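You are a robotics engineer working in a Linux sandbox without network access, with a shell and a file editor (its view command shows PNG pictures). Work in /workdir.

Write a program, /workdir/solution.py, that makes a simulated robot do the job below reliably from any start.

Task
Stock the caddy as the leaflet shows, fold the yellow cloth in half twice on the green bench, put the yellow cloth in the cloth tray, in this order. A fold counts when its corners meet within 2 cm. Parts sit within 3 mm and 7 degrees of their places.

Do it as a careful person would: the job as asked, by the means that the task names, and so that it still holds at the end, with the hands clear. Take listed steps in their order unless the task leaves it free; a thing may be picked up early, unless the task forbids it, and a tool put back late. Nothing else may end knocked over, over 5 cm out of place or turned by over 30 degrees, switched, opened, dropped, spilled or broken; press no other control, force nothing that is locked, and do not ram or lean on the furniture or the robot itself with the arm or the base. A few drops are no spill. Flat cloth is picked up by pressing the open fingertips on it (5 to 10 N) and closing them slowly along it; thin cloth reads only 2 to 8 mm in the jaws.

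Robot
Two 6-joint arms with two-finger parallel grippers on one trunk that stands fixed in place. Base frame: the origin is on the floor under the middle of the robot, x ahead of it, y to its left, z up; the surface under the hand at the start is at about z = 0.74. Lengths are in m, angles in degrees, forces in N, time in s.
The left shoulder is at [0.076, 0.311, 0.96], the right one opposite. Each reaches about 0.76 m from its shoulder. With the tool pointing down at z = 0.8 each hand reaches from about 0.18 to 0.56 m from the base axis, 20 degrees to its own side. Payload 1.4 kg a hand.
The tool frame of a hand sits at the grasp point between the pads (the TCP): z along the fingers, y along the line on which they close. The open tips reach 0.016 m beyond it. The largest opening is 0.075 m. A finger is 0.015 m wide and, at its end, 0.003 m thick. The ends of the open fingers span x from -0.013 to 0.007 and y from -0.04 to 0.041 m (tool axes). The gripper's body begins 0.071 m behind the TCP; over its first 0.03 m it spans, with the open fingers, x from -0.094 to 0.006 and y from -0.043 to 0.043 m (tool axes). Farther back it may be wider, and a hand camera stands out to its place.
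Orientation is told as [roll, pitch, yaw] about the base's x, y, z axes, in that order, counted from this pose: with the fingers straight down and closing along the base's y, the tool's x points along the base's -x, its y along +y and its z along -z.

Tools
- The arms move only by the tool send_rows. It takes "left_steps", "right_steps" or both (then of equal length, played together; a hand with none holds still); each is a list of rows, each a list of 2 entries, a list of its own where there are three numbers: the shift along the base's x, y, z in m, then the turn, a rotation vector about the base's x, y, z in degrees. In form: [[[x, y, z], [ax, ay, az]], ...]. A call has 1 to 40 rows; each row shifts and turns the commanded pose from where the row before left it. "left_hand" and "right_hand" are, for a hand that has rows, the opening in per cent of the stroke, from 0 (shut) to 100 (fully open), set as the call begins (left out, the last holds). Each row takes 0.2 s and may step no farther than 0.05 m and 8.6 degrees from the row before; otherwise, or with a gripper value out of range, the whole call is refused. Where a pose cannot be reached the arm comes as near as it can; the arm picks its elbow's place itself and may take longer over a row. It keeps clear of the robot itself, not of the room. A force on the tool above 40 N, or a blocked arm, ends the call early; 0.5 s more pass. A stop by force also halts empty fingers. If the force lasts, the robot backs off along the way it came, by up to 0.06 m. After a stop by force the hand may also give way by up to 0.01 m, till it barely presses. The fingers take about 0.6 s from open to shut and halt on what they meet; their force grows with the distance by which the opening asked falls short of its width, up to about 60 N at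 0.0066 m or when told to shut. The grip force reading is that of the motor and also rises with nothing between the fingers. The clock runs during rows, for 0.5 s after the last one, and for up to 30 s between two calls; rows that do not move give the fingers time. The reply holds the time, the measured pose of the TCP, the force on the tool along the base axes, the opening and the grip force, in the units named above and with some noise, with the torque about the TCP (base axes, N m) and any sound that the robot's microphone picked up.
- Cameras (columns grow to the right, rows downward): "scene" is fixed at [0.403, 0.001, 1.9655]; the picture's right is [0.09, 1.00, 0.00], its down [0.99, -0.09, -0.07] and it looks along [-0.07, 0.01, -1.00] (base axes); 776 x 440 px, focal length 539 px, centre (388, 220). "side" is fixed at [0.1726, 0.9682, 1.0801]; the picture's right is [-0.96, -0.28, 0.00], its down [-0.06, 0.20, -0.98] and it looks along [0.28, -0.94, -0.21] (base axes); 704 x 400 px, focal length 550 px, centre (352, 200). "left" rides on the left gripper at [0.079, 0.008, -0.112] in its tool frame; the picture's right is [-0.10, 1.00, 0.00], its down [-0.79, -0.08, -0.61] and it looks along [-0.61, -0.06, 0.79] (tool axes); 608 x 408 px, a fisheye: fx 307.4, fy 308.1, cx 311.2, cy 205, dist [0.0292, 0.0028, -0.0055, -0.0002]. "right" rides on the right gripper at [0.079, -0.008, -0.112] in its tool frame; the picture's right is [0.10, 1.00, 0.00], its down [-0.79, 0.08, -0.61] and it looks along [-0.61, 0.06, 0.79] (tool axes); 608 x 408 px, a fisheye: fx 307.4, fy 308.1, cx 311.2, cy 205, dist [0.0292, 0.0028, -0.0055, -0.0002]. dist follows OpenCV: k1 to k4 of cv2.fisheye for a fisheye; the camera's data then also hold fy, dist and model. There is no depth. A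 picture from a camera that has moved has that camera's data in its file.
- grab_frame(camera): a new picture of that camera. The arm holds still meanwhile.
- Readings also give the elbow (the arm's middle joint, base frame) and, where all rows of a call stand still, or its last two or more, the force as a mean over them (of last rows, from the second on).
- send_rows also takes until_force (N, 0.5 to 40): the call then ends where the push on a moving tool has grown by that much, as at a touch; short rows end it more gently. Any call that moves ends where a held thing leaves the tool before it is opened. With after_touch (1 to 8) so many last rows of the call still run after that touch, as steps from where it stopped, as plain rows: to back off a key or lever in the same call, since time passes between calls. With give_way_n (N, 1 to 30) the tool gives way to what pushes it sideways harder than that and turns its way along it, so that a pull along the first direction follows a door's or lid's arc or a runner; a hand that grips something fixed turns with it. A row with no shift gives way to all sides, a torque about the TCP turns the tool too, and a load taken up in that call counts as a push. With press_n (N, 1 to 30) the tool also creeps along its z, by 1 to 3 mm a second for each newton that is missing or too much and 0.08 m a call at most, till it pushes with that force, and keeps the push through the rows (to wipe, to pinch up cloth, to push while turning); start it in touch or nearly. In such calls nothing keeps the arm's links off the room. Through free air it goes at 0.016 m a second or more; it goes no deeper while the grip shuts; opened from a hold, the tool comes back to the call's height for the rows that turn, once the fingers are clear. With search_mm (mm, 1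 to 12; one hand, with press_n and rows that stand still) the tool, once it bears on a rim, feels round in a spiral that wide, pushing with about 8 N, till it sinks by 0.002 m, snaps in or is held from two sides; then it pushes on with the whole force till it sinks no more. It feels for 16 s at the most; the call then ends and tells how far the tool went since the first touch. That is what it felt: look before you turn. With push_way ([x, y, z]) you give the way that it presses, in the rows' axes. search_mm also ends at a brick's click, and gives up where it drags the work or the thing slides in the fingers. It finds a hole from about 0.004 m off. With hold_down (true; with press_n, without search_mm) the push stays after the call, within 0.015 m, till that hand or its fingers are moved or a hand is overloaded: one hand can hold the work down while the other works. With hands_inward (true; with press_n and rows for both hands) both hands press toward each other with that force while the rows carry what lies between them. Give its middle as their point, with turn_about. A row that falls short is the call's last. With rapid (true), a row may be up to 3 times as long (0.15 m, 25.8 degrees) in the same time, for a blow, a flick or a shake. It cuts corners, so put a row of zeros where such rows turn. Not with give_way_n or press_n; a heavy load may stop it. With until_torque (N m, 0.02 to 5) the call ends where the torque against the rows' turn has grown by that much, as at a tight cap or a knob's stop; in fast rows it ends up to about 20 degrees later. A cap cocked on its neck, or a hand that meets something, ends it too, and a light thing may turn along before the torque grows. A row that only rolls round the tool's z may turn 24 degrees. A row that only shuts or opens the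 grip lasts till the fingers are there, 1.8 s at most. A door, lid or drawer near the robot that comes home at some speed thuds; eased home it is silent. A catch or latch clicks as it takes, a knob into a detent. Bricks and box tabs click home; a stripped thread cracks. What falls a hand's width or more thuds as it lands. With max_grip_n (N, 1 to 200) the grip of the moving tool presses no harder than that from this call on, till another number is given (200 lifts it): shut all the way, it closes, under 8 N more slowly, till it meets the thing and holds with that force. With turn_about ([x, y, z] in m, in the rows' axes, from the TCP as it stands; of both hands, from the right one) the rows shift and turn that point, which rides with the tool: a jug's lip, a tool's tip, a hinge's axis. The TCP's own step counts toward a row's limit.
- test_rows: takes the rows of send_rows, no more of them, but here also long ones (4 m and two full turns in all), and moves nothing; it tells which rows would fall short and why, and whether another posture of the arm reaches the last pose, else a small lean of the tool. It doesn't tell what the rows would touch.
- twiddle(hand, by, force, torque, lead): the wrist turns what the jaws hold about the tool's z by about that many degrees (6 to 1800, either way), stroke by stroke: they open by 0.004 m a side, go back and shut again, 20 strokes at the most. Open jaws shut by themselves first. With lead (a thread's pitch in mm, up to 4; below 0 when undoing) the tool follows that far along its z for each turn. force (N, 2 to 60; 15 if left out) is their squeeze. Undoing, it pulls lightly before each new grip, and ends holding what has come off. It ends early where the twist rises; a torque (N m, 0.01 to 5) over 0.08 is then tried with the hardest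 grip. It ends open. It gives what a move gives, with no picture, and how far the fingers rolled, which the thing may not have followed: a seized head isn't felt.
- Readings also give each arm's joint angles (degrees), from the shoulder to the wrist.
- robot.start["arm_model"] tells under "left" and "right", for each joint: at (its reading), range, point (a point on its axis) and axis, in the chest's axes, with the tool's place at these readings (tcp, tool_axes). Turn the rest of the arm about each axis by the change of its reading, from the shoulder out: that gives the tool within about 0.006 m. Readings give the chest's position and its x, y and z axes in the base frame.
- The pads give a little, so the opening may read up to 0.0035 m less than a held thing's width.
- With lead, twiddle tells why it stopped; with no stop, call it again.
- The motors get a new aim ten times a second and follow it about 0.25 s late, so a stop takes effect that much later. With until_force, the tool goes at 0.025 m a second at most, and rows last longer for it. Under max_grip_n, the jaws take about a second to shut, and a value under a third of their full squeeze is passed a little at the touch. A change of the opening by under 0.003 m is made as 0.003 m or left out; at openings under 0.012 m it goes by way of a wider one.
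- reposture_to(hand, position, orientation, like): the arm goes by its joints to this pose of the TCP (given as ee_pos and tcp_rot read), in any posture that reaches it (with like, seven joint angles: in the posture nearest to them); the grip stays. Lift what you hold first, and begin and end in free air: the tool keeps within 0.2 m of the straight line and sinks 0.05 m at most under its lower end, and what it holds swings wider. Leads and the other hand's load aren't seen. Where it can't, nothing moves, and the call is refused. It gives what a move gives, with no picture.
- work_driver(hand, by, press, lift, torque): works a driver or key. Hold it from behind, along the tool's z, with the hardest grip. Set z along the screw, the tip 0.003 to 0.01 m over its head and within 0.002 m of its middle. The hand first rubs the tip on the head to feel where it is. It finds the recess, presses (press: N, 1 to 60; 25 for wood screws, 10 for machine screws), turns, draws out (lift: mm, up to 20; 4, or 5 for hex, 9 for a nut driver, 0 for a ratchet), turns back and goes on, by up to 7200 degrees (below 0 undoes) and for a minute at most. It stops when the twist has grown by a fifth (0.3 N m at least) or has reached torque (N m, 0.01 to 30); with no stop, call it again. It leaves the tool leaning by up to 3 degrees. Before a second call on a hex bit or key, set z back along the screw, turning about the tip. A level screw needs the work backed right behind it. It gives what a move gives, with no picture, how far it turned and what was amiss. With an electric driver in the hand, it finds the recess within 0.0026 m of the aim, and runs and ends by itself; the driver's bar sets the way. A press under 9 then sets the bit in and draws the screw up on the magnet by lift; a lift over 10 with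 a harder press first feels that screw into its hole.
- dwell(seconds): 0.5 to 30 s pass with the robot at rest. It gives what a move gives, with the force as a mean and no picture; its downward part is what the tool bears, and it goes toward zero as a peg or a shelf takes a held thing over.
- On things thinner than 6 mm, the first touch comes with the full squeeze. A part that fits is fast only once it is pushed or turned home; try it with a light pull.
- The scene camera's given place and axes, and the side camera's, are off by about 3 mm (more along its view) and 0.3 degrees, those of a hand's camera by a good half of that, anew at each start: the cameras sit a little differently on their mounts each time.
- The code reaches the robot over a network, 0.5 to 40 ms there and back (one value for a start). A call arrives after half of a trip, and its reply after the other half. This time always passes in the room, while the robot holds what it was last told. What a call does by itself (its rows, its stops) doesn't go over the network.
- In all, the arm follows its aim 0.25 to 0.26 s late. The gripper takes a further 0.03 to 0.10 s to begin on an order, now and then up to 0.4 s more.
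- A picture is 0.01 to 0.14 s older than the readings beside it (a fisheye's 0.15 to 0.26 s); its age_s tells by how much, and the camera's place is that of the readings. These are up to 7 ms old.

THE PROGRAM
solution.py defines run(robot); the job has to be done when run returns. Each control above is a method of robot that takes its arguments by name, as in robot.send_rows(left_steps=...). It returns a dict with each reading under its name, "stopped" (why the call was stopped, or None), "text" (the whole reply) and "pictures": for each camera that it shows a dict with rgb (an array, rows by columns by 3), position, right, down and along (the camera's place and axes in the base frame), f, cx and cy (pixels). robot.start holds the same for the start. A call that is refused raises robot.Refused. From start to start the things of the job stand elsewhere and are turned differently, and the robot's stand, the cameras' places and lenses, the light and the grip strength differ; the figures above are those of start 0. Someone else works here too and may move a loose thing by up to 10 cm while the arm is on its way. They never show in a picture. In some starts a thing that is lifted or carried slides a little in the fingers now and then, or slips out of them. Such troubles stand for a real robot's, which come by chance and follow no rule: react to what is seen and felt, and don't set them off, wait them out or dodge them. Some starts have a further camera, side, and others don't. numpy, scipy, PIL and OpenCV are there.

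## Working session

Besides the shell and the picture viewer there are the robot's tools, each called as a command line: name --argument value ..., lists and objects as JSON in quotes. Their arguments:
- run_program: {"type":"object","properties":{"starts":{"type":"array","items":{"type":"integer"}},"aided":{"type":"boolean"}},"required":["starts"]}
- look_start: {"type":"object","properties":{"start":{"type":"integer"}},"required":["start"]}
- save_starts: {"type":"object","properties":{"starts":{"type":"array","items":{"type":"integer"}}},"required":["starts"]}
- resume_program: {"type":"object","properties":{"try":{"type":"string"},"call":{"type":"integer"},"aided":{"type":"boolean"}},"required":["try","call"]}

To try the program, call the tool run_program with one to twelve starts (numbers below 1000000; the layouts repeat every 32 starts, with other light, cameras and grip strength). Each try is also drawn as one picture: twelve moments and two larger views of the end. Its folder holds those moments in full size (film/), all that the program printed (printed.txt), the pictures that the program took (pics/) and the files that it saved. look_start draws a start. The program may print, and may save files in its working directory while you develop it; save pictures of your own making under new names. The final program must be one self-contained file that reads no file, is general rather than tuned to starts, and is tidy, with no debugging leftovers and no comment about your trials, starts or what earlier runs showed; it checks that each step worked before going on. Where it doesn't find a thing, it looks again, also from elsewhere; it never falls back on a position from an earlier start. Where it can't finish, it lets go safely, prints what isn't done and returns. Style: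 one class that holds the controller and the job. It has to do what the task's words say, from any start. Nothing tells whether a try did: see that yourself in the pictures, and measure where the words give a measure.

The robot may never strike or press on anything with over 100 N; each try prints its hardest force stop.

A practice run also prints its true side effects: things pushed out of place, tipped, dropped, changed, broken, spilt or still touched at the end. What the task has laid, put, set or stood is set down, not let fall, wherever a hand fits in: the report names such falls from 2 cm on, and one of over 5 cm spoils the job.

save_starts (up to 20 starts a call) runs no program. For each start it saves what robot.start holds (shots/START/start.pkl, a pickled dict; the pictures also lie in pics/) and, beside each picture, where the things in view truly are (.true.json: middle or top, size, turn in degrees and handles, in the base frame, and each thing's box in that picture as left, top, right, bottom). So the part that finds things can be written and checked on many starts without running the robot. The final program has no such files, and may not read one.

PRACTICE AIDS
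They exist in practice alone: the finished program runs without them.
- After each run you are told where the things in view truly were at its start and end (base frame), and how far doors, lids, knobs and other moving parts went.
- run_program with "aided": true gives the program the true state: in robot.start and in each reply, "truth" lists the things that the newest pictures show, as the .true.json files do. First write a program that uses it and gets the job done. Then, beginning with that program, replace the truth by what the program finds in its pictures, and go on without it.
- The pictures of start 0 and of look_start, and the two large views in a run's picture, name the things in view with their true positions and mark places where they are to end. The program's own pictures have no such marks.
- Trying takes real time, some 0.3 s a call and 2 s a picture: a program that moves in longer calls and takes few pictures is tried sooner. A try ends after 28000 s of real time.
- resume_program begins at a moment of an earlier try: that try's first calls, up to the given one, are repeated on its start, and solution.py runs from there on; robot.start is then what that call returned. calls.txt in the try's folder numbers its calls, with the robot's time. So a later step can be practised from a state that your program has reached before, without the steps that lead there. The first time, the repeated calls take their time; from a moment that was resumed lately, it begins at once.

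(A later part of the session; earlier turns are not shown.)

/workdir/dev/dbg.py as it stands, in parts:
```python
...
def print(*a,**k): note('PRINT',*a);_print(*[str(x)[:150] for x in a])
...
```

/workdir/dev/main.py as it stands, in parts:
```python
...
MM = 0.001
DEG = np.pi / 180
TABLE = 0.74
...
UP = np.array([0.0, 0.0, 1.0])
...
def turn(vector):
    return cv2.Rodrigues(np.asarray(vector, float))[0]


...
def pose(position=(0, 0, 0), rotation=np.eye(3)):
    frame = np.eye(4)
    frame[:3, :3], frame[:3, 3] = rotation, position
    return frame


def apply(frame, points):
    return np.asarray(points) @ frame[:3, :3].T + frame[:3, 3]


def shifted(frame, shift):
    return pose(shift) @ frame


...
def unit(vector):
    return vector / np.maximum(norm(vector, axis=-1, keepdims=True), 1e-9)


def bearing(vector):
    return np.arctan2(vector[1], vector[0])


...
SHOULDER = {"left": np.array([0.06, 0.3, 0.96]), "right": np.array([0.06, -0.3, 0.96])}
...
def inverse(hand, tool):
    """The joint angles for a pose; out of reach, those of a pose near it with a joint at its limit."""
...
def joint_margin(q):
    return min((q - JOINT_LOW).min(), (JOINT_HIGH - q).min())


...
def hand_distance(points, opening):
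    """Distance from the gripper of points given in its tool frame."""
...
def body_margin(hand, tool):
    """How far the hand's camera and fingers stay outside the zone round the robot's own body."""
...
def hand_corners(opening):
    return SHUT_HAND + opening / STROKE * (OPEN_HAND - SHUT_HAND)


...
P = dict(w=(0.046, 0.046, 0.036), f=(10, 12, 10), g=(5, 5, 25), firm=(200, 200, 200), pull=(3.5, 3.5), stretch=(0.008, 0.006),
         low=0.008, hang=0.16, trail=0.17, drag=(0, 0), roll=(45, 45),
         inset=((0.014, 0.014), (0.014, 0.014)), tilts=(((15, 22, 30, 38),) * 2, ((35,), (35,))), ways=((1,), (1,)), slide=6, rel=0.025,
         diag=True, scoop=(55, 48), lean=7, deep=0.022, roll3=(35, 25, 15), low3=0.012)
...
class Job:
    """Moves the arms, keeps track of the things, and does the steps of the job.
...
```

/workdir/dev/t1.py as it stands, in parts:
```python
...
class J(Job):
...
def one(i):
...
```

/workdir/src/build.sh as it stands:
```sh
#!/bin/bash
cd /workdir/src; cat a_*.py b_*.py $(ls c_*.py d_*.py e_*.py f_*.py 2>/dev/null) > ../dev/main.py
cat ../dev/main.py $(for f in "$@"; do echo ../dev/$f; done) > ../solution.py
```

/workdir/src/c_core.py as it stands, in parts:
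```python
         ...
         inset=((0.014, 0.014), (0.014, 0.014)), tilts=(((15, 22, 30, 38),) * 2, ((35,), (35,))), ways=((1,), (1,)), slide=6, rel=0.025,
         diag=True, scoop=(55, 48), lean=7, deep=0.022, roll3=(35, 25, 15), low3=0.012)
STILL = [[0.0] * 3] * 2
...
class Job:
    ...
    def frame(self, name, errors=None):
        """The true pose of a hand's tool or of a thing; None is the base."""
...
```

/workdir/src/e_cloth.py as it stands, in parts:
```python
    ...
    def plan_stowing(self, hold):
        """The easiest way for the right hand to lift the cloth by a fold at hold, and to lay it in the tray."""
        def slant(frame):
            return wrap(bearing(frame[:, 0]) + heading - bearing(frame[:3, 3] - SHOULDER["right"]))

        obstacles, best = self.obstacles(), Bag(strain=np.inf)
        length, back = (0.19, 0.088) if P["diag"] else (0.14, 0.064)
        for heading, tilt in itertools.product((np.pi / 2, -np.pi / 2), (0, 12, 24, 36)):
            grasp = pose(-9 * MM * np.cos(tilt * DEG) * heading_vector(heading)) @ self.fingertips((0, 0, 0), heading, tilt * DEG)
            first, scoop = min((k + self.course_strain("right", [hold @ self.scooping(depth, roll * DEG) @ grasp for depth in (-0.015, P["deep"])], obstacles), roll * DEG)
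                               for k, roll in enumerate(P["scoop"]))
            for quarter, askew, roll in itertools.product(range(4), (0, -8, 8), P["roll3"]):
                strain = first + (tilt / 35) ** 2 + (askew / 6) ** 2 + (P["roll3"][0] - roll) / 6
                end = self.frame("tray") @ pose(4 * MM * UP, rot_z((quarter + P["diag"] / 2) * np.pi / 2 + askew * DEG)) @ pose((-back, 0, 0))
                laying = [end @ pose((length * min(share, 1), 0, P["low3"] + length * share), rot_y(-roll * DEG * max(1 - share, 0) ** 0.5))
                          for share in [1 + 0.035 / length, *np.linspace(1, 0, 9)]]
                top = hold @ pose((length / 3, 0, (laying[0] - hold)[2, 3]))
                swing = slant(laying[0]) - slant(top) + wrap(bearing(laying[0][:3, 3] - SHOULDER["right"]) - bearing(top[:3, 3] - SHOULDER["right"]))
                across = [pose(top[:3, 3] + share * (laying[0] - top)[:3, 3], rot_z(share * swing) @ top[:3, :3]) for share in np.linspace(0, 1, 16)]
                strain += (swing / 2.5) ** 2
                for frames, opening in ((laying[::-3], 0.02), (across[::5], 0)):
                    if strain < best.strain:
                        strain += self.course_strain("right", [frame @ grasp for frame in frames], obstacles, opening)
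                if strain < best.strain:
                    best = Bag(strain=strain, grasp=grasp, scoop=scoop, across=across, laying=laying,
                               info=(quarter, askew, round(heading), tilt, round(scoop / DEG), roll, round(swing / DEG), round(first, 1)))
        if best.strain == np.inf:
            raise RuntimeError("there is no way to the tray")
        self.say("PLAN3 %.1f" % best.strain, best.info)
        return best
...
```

```bash
cd /workdir/dev; cat dbg.py x4.py x2.py mk.py var.py t3.sh t1.py sm.sh pv.py
```

```text
import pickle,time,traceback
np.set_printoptions(precision=1,suppress=True,linewidth=220)
TN={'caddy':'caddy','tray':'cloth tray','tissue pack':'blue tissue pack','dropper bottle':'dropper bottle','air blower':'red air blower','finger cot jar':'finger cot jar','swab tube':'swab tube','inspection torch':'purple inspection torch'}
LOG=[]
_print=print
def note(*a): LOG.append(' '.join(map(str,a)))
def print(*a,**k): note('PRINT',*a);_print(*[str(x)[:150] for x in a])
class Tap:
    def __init__(s,robot): s.r=robot;s.start=robot.start;s.Refused=robot.Refused;s.log=[('start',{},robot.start)];s.truth={};s.time=0;s.n=0
    def __getattr__(s,k):
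        def f(**kw):
            r=getattr(s.r,k)(**kw);s.log.append((k,kw,r));s.time=r.get('time',s.time);s.n+=1
            for t in r.get('truth') or []:
                if t['name']!='cloth tray' or 'top' in t: s.truth[t['name']]=t
            if k!='test_rows':
                ex=[l for l in r['text'].split('\n') if k!='grab_frame' and (not l.startswith(('left_','right_','chest','time','left joints','right joints')))]
                if ex or r['stopped']: note('    TEXT',k,r['stopped'],ex)
            return r
        return f
class Dbg(Job):
    def say(s,*a): note('[%d %.0f]'%(s.robot.n,s.robot.time),*a)
    def measure(s,camera,name,extra=None):
        f=Job.measure(s,camera,name,extra)
        if f is not None: s.notes.append('%s%s %.2f/%.2f/%.1f'%(name[:3],'' if name in s.view.seen else '!',f.edges,f.quality,f.surprise))
        return f
    notes=[]
    def look(s,camera):
        s.notes=[];t=time.time();r=Job.look(s,camera);s.say('look',camera,'%.1fs'%(time.time()-t),'; '.join(s.notes))
        s.robot.log.append(('state',dict(camera=camera,eye=s.eye(camera),frames={n:s.frame(n) for n in [*HANDS,*s.things]},seen=r,leaflet=s.leaflet,gap={h:s.arms[h].gap for h in HANDS},parents={n:t.parent for n,t in s.things.items()}),None));return r
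    def find(s,name,*a,**k):
        s.notes=[];r=Job.find(s,name,*a,**k);s.say('find',name,a,k,r,s.frame(name)[:3,3]*1000 if r else '',s.notes);return r
    def follow(s,paths,**kw):
        Job.follow(s,paths,**kw)
        if VERBOSE: s.say('  move',*['%s %s err %s'%(h,s.frame(h)[:3,3]*1000,(s.frame(h)[:3,3]-forward(h,p[-1])[:3,3])*1000) for h,p in paths.items()])
    def terr(s,n):
        t=s.robot.truth.get(TN[n])
        if t is None: return None
        return (apply(s.frame(n),KINDS[n].height/2*UP)-t.get('centre',t.get('top')))*1000
VERBOSE=False
def run(robot):
    tap=Tap(robot);j=Dbg(tap)
    try: experiment(j)
    except Exception as e: note(traceback.format_exc());_print('EXC',repr(e)[:200])
    finally: pickle.dump(tap.log,open('log.pkl','wb'));open('log.txt','w').write('\n'.join(LOG)+'\n')
def cl(j,tag,*cams):
    if cams:
        for c in (*(cams if tag in('pinched','lifted','step') else cams[:1]),*(['scene'] if tag in('over',) else [])): j.robot.grab_frame(camera=c)
    t=j.robot.truth.get('yellow cloth');c=np.array(t['own_corners'])*1000
    ex=[]
    if tag in('touch','pinched','step'):
        for h in cams:
            tip=apply(j.frame(h),TIP)*1000;y=j.frame(h)[:3,1]
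            ex+=[h[0],tip.round().astype(int).tolist(),'roll %.1f'%(y[2]/DEG),'d',((c-tip)@y).round().astype(int).tolist()]
    j.say('CLOTH',tag,c.round().astype(int).tolist(),*ex,'top',t.get('top_z'))
    r=lambda v:v.round().astype(int).tolist()
    ctr=np.array(t['centre'])*1000
    if tag=='survey' and j.folds==1:
        R=rot_z(bearing(ctr-c.mean(0)));print('F1',r((c[0]-c[3])@R),r((c[1]-c[2])@R))
    if j.folds==2 or tag=='FOLD2':
        R=rot_z(bearing(ctr-c.mean(0))+np.pi/4)
        (print if tag in('FOLD2','TRAY') else note)('  S',tag,[r((x-c.mean(0))@R) for x in c],round(max(norm(a-b) for a in c for b in c)),'top',t.get('top_z'))
    return c
Dbg.cl=cl
VAR={}
def experiment(j):
    for h in HANDS: j.take_aim(h)
    j.look_from_above()
    c=cl(j,'start');V=VAR[min(VAR,key=lambda k:norm(j.scene_pose[:3,3]-k))];P.update(V);note('VAR',V)
    for side in (.3,-.4): j.peer('left',j.frame('caddy')[:3,3],side)
    j.survey_cloth()
    for side in (.25,-.25): j.peer('right',j.corners().mean(0),side);j.sight_cloth()
    j.fold();j.fold();j.stow_cloth()
    j.look_from_above();cl(j,'TRAY')
def wrapm(name):
    f=getattr(Job,name)
    def g(s,*a,**k):
        t=time.time()
        try: r=f(s,*a,**k)
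        except RuntimeError as e: s.say('<<',name,a[:1],'FAILED',e);raise
        if name=='route': s.say('== route',a[0],'tilt %.0f'%(np.arccos(-r.grasp[2,2])/DEG),None if r.seat is None else r.seat[:3,3]*1000,'%.1fs'%(time.time()-t))
        else: s.say('<<',name,a[:1],r,'gap %.1f'%(1000*s.arms['left'].gap))
        return r
    setattr(Dbg,name,g)
for n in ('route','pick','insert','set_down','regain','search_for','let_go'): wrapm(n)
_ch=Dbg.check_hold
def ch(s,n):
    r=_ch(s,n);e=apply(inv(s.socket(n)),s.frame(n)[:3,3])*1000
    if norm(e)<60: s.say('     at',n,e,'tip %.1f'%(np.arccos(min(1,s.frame(n)[2,2]))/DEG),'F',s.arms['left'].force)
    return r
Dbg.check_hold=ch
def experiment(j):
    for h in HANDS: j.take_aim(h)
    j.stock_caddy()
    j.look_from_above()
    print('STOCKED',sum(n in j.view.seen and j.stocked(n) for n in ITEMS))
A=dict(steps=((.036,.026,.017,.010),(.034,.022,.012),()),show=True)
B=dict(g=(5,5,25))
C=dict(pull=(6,6),f=(12,12,10))
D=dict(steps=((.014,),(.017,),()),relief=(.25,.25,None),shut=(.001,.0015,0))
a=dict();b=dict(w=(.046,.046,.034),deep=.010);c=dict(deep=.025)
V={3:{**A,**a},35:{**A,**b},10:{**A,**c},67:{**B,**a},42:{**B,**b},74:{**B,**c},99:{**C,**a},131:{**C,**b},106:{**C,**c},163:{**D,**a},138:{**D,**b},170:{**D,**c}}
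print(V)
import sys,geo,numpy as np
V=eval(sys.argv[1]);out={}
for i,v in V.items(): out[tuple(float(x) for x in geo.load(i)['pictures']['scene']['position'])]=v
open('v_.py','w').write('VAR='+repr(out)+'\n')
python - <<'F' > /tmp/cmds
V=eval(__import__('subprocess').check_output(['python','mk.py']))
for k,v in V.items(): print('python t1.py "[%d]" "%s"'%(k%32,v))
F
tr '\n' '\0' < /tmp/cmds | xargs -0 -P2 -n1 bash -c | sed 's/\[15, 15\]//;s/\[35, 35\]//;s/, /,/g;s/gap \[[^]]*\]//g;s/  */ /g'
from main import *;import geo,time,sys,main,re
np.set_printoptions(precision=0,suppress=True,linewidth=200)
class R: pass
PTS=np.concatenate([lattice(*np.linspace(*b,4).T)*MM for b in HAND_BOXES]+[SHUT_HAND])
def gap(a,b): return min(hand_distance(apply(inv(x)@y,PTS),.02).min() for x,y in((a,b),(b,a))),norm(apply(a,-WRIST_TO_TCP)-apply(b,-WRIST_TO_TCP))
def rect(f,a,b): return apply(f,[(-a,-b,0),(a,-b,0),(a,b,0),(-a,b,0)])
class J(Job):
    def say(s,*a):
        if a[0][:4]!='HERE': s.out+=' '+' '.join(map(str,a))
    def cl(s,*a): pass
    def pinch(s,*a): raise StopIteration
    def grip(s,*a): raise StopIteration
    def survey_cloth(s,*a): s.place_cloth(s.C,0);return s.C
    def slide_cloth(s,sl):
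        s.C=apply(sl.end@inv(s.cloth_frame(s.C)[0]),s.C);s.say('gap',np.min([gap(a,b) for a,b in zip(*sl.tools.values())],0)*1000)
def one(i):
    r=R();r.start=geo.load(i);j=J(r);T=geo.truth(i);j.out=str(i);j.overview=None
    for n,t in(('caddy','caddy'),('tray','cloth tray')):
        o=T[t];m=o.get('centre',o.get('top'));j.enter(n,None,pose((m[0],m[1],TABLE),rot_z(o['yaw']*DEG)),np.eye(6)*1e-6)
    for n in ITEMS: j.enter(n,'caddy',j.socket(n),np.eye(6)*1e-6)
    v=view_of(r.start['pictures']['scene'],j.tone['scene']);j.leaflet=find_leaflet(v,j.bodies())
    b=T['green bench'];b=np.array(b.get('top',b.get('centre'))[:2])
    j.out+=' e%d'%(1000*b[0]-395)
    main.room_map=lambda *a:(lambda p:(np.array([.395,.605])-abs(p[...,:2]-b)).min(-1))
    j.C=np.array(T['yellow cloth']['own_corners'])[[1,2,3,0]];j.C[:,2]=TABLE
    try:
        for k in(0,1):
            p=j.make_room();j.folds+=1;j.closed_end=p.way
            j.C=rect(p.end@pose((p.way*.07,0,0),rot_z(-p.way*np.pi/2)),(.148,.072)[k],.072)
        try: j.stow_cloth()
        except StopIteration as e: pass
    except RuntimeError as e: j.say(str(e))
    return j.out
if len(sys.argv)>2: P.update(eval(sys.argv[2]))
for i in eval(sys.argv[1]):
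    t=time.time();print(re.sub(r'(\.\d)\d+|np.float64|\.(?=[ \]])',r'\1',one(i)).replace('  ',' ').replace('SLIDE','S').replace('PLAN','P'),'%.0fs'%(time.time()-t))
#!/bin/bash
r=$1; pat=$2; shift; shift
for s in "$@"; do echo == $s; grep -E "$pat" /workdir/runs/0${r}_start$s/log.txt | sed 's/CLOTH //; s/, /,/g; s/  */ /g; s/^\[\([0-9]*\) [0-9]*\]/\1/' | cut -c1-${W:-230}; done
from ov import *
o=eval('dict(%s)'%(sys.argv[2] if len(sys.argv)>2 else ''));ims=[];W=o.get('w',324)
for run,ms in eval(sys.argv[1]):
    n=0;tr=None
    for k,kw,r in load(run):
        if k not in('state','start'): n+=1
        if k=='grab_frame' and (ms(n,kw['camera']) if callable(ms) else n in ms):
            p=r['pictures'][kw['camera']];im=p['rgb']
            if kw['camera'] in('scene','side'):
                c=[t for t in r.get('truth') or [] if t['name']=='yellow cloth'];c=np.array(c[0]['centre']) if c else np.array([.42,-.08,.74])
                u=geo.proj(p,c);s=o.get('s',.3)*p['f']/norm(c-p['position']);M=np.array([[W/2/s,0,W/2-u[0]*W/2/s],[0,W/2/s,W*.336-u[1]*W/2/s]])
                im=cv2.warpAffine(im,M,(W,int(W*.671)),flags=cv2.INTER_CUBIC)
            else:
                if 'crop' in o: x=o['crop'];im=im[x[1]:x[3],x[0]:x[2]]
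                im=cv2.resize(im,(W,int(W*.671)),interpolation=cv2.INTER_AREA)
            im=np.ascontiguousarray((255*(im/255.)**.8).astype(np.uint8));cv2.putText(im,'%s %d %s'%(run,n,kw['camera'][:2]),(3,14),0,.45,(255,255,255),1);ims.append(im)
geo.save(geo.grid(ims[:o.get('n',24)],1300//W),'a');print(len(ims))
```

```bash
cd /workdir/src; ./build.sh dbg.py x4.py v_.py; cd ../dev; cat > t4.py <<'F'
import sys;sys.argv=['x','[]'];exec(open('t1.py').read())
P.update(diag=True)
old=Job.course_strain
def cs(hand,tools,obst,opening=.04):
    r=old(hand,tools,obst,opening)
    if ON[0]:
        why=[]
        for t in tools:
            q=inverse(hand,shifted(t,8*MM*UP));tt=shifted(t,8*MM*UP)
            near=obst[norm(obst-tt[:3,3],axis=1)<.2]
            why.append('h%.0f b%.0f j%.0f/%.0f r%.0f'%((apply(tt,hand_corners(opening))[:,2].min()-TABLE)*1000,body_margin(hand,t)*1000,joint_margin(q)/DEG,joint_margin(inverse(hand,shifted(tt,.04*UP)))/DEG,1000*hand_distance(apply(inv(tt),near),opening).min(initial=1)))
        print(len(tools),opening,round(r,1),why)
    return r
ON=[0]
J.course_strain=staticmethod(cs)
ps=Job.plan_stowing
def p2(s,h): ON[0]=1;print(h[:3,3],bearing(h[:,0])/DEG);return ps(s,h)
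J.plan_stowing=p2
print(one(3))
F
python t4.py | cut -c1-200 | awk 'NR<12 || NR%6==0' | head -50
```

```text
[ 0. -0.  1.] 45.000000000000014
2 0.04 2.2 ['h6 b155 j7/8 r69', 'h6 b181 j16/17 r65']
2 0.04 1.7 ['h7 b163 j14/13 r69', 'h7 b189 j20/20 r70']
4 0.02 inf ['h17 b445 j0/0 r12', 'h89 b384 j0/0 r85', 'h163 b322 j0/0 r153', 'h249 b278 j0/0 r1000']
4 0.02 inf ['h19 b443 j0/0 r15', 'h91 b382 j0/0 r87', 'h164 b321 j0/0 r154', 'h249 b278 j0/0 r1000']
4 0.02 inf ['h21 b441 j0/0 r17', 'h93 b380 j0/0 r89', 'h165 b320 j0/0 r153', 'h249 b278 j0/0 r1000']
4 0.02 inf ['h17 b437 j0/0 r7', 'h89 b382 j0/0 r85', 'h163 b326 j0/0 r153', 'h249 b287 j0/0 r1000']
4 0.02 inf ['h19 b435 j0/0 r11', 'h91 b381 j0/0 r87', 'h164 b325 j0/0 r154', 'h249 b287 j0/0 r1000']
4 0.02 inf ['h21 b434 j0/0 r14', 'h93 b379 j0/0 r89', 'h165 b324 j0/0 r153', 'h249 b287 j0/0 r1000']
4 0.02 inf ['h17 b451 j0/0 r13', 'h89 b385 j0/0 r85', 'h163 b318 j0/0 r153', 'h249 b271 j0/0 r1000']
4 0.02 inf ['h19 b449 j0/0 r15', 'h91 b383 j0/0 r87', 'h164 b317 j0/0 r153', 'h249 b271 j0/0 r1000']
4 0.02 inf ['h21 b447 j0/0 r17', 'h93 b381 j0/0 r89', 'h165 b316 j0/0 r152', 'h249 b271 j0/0 r1000']
4 0.02 inf ['h21 b360 j0/0 r14', 'h93 b308 j0/0 r89', 'h165 b255 j0/0 r153', 'h249 b213 j0/0 r1000']
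4 0.02 inf ['h21 b196 j50/43 r17', 'h93 b261 j28/20 r89', 'h165 b329 j0/0 r153', 'h249 b383 j0/0 r1000']
4 0.02 inf ['h21 b198 j55/48 r17', 'h93 b268 j31/23 r89', 'h165 b342 j0/0 r152', 'h249 b400 j0/0 r1000']
4 0.02 inf ['h21 b304 j0/0 r14', 'h93 b351 j0/0 r89', 'h165 b399 j0/0 r153', 'h249 b431 j0/0 r1000']
4 0.02 inf ['h16 b447 j0/0 r14', 'h89 b386 j0/0 r85', 'h162 b324 j0/0 r157', 'h249 b280 j0/0 r1000']
4 0.02 inf ['h16 b453 j0/0 r13', 'h89 b387 j0/0 r85', 'h162 b320 j0/0 r158', 'h249 b272 j0/0 r1000']
4 0.02 inf ['h16 b361 j0/0 r12', 'h89 b306 j0/0 r85', 'h162 b247 j0/0 r155', 'h249 b194 j2/0 r1000']
4 0.02 inf ['h16 b157 j49/51 r14', 'h89 b227 j64/56 r85', 'h162 b302 j28/18 r157', 'h249 b369 j0/0 r1000']
4 0.02 inf ['h16 b160 j42/44 r13', 'h89 b235 j59/59 r85', 'h162 b316 j28/18 r158', 'h249 b389 j0/0 r1000']
4 0.02 inf ['h16 b303 j0/0 r12', 'h89 b351 j0/0 r85', 'h162 b399 j0/0 r155', 'h249 b434 j0/0 r1000']
2 0.04 9.1 ['h6 b188 j2/2 r33', 'h6 b214 j6/6 r32']
4 0.02 inf ['h18 b440 j0/0 r15', 'h90 b385 j0/0 r86', 'h163 b330 j0/0 r154', 'h249 b291 j0/0 r1000']
4 0.02 inf ['h18 b304 j0/0 r15', 'h90 b261 j8/0 r87', 'h163 b216 j21/12 r156', 'h249 b180 j20/9 r1000']
4 0.02 inf ['h18 b280 j0/0 r13', 'h90 b246 j19/10 r87', 'h163 b212 j26/17 r158', 'h249 b184 j21/10 r1000']
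4 0.02 inf ['h18 b164 j49/51 r15', 'h90 b224 j67/59 r86', 'h163 b286 j36/27 r154', 'h249 b336 j0/0 r1000']
4 0.02 inf ['h18 b318 j0/0 r15', 'h90 b357 j0/0 r87', 'h163 b397 j0/0 r156', 'h249 b425 j0/0 r1000']
4 0.02 inf ['h18 b330 j0/0 r13', 'h90 b361 j0/0 r87', 'h163 b392 j0/0 r158', 'h249 b413 j0/0 r1000']
4 0.02 inf ['h17 b433 j0/0 r12', 'h89 b361 j0/0 r85', 'h163 b284 j0/0 r153', 'h249 b212 j0/0 r1000']
4 0.02 inf ['h17 b449 j0/0 r7', 'h89 b376 j0/0 r85', 'h163 b293 j0/0 r153', 'h249 b215 j0/0 r1000']
4 0.02 inf ['h17 b428 j0/0 r13', 'h89 b380 j0/0 r85', 'h163 b332 j0/0 r153', 'h249 b297 j0/0 r1000']
4 0.02 inf ['h17 b251 j0/0 r12', 'h89 b323 j0/0 r85', 'h163 b400 j0/0 r153', 'h249 b449 j0/0 r1000']
4 0.02 inf ['h17 b230 j0/0 r7', 'h89 b308 j0/0 r85', 'h163 b391 j0/0 r153', 'h249 b456 j0/0 r1000']
4 0.02 inf ['h17 b174 j52/52 r13', 'h89 b230 j47/39 r85', 'h163 b291 j7/0 r153', 'h249 b347 j0/0 r1000']
2 0.04 1.8 ['h6 b32 j8/9 r54', 'h6 b58 j17/18 r47']
4 0.02 inf ['h18 b373 j0/0 r16', 'h91 b313 j0/0 r87', 'h163 b249 j1/0 r158', 'h249 b195 j2/0 r1000']
4 0.02 inf ['h18 b419 j0/0 r16', 'h91 b379 j0/0 r87', 'h163 b340 j0/0 r156', 'h249 b312 j0/0 r1000']
4 0.02 inf ['h18 b408 j0/0 r15', 'h91 b377 j0/0 r87', 'h163 b346 j0/0 r154', 'h249 b325 j0/0 r1000']
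4 0.02 inf ['h18 b294 j0/0 r16', 'h91 b349 j0/0 r87', 'h163 b404 j0/0 r158', 'h249 b443 j0/0 r1000']
4 0.02 inf ['h18 b179 j64/62 r16', 'h91 b223 j50/42 r87', 'h163 b269 j19/6 r156', 'h249 b308 j0/0 r1000']
4 0.02 inf ['h18 b188 j63/56 r15', 'h91 b222 j47/39 r87', 'h163 b258 j19/6 r154', 'h249 b288 j0/0 r1000']
4 0.02 inf ['h20 b366 j0/0 r17', 'h92 b302 j13/2 r88', 'h164 b237 j21/12 r155', 'h249 b187 j17/6 r1000']
4 0.02 inf ['h20 b389 j0/0 r17', 'h92 b320 j3/0 r88', 'h164 b249 j16/6 r153', 'h249 b196 j13/3 r1000']
4 0.02 inf ['h20 b430 j0/0 r16', 'h92 b382 j0/0 r89', 'h164 b335 j0/0 r157', 'h249 b302 j0/0 r1000']
4 0.02 inf ['h20 b290 j0/0 r17', 'h92 b350 j0/0 r88', 'h164 b411 j0/0 r155', 'h249 b453 j0/0 r1000']
4 0.02 inf ['h20 b282 j0/0 r17', 'h92 b348 j0/0 r88', 'h164 b413 j0/0 r153', 'h249 b458 j0/0 r1000']
4 0.02 inf ['h20 b174 j52/54 r16', 'h92 b223 j57/49 r89', 'h164 b274 j26/15 r157', 'h249 b313 j0/0 r1000']
4 0.02 inf ['h16 b368 j0/0 r11', 'h89 b303 j0/0 r85', 'h162 b234 j22/13 r157', 'h248 b179 j30/21 r1000']
4 0 inf ['h248 b118 j0/0 r1000', 'h248 b107 j28/18 r1000', 'h248 b114 j43/33 r1000', 'h248 b172 j35/26 r1000']
```

```bash
cd /workdir/src; python - <<'F'
s=open('e_cloth.py').read()
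s=s.replace('''        obstacles, best = self.obstacles(), Bag(strain=np.inf)
        length, back =''','''        def eased(frame):
            outward = np.cross(unit((frame[:3, 3] - SHOULDER["right"]) * (1, 1, 0)), UP)
            return pose(frame[:3, 3], turn(outward * np.interp(frame[2, 3] - TABLE, (0.1, 0.24), (0, P["ease"] * DEG))) @ frame[:3, :3])

        obstacles, best = self.obstacles(), Bag(strain=np.inf)
        length, back =''')
s=s.replace('''                strain += (swing / 2.5) ** 2
''','''                strain += (swing / 2.5) ** 2
                laying, across = ([eased(frame) for frame in frames] for frames in (laying, across))
''')
open('e_cloth.py','w').write(s)
s=open('c_core.py').read()
s=s.replace("diag=True, scoop","ease=22, diag=False, scoop")
open('c_core.py','w').write(s)
F
cd ../dev; cat > mk.py <<'F'
A=dict();B=dict(deep=.012);C=dict(deep=.030,scoop=(62,55));D=dict(diag=True,deep=.028)
V={3:A,35:B,67:C,99:D,10:A,42:B,74:C,106:D,7:A,39:D,29:B,61:C}
print(V)
F
python var.py "$(python mk.py)"; cd ../src; ./build.sh dbg.py x4.py v_.py; cd ../dev; time bash t3.sh
```

```text
3 e285 S 4.1 [460 40] 10 P 3.9 1 [345 -1] S 5.4 [460 20] 0 P 3.7 1 [370 -20] P3 2.1 (2,0,2,12,55,35,-78,(0.8)) 4s
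3 e285 S 4.1 [460 40] 10 P 3.9 1 [345 -1] S 5.4 [460 20] 0 P 3.7 1 [370 -20] P3 2.1 (2,0,2,12,55,35,-78,(0.8)) 4s
3 e285 S 4.1 [460 40] 10 P 3.9 1 [345 -1] S 5.4 [460 20] 0 P 3.7 1 [370 -20] P3 2.4 (2,0,2,12,62,35,-78,(1.1)) 4s
3 e285 S 4.1 [460 40] 10 P 3.9 1 [345 -1] S 5.4 [460 20] 0 P 3.7 1 [370 -20] P3 4.8 (3,0,-2,24,48,35,12,(2.6)) 4s
10 e335 S 5.1 [480 -60] 0 P 4.5 1 [360 -20] S 11.7 [480 0] 0 P 4.6 1 [360 -20] P3 2.5 (2,0,2,24,55,35,-83,(0.9)) 4s
10 e335 S 5.1 [480 -60] 0 P 4.5 1 [360 -20] S 11.7 [480 0] 0 P 4.6 1 [360 -20] P3 2.5 (2,0,2,24,55,35,-83,(0.9)) 5s
10 e335 S 5.1 [480 -60] 0 P 4.5 1 [360 -20] S 11.7 [480 0] 0 P 4.6 1 [360 -20] P3 3.2 (2,0,2,24,62,35,-83,(1.6)) 5s
10 e335 S 5.1 [480 -60] 0 P 4.5 1 [360 -20] S 11.7 [480 0] 0 P 4.6 1 [360 -20] P3 4.9 (3,0,-2,24,48,35,7,(2.9)) 5s
7 e235 P 3.7 1 [372 -24] S 4.6 [420 0] -10 P 3.5 1 [357 -9] P3 1.7 (2,0,2,12,55,35,-69,(0.8)) 2s
7 e235 P 3.7 1 [372 -24] S 4.6 [420 0] -10 P 3.5 1 [357 -9] P3 3.8 (2,0,2,0,55,35,-69,(1.7)) 2s
29 e235 P 3.5 1 [360 -32] S 4.5 [420 -20] -10 P 3.4 1 [357 -29] P3 2.6 (2,0,2,12,62,35,-59,(1.1)) 2s
29 e235 P 3.5 1 [360 -32] S 4.5 [420 -20] -10 P 3.4 1 [357 -29] P3 2.2 (2,0,2,12,55,35,-59,(0.8)) 2s
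real	0m24.156s
user	0m47.163s
sys	0m0.499s
```

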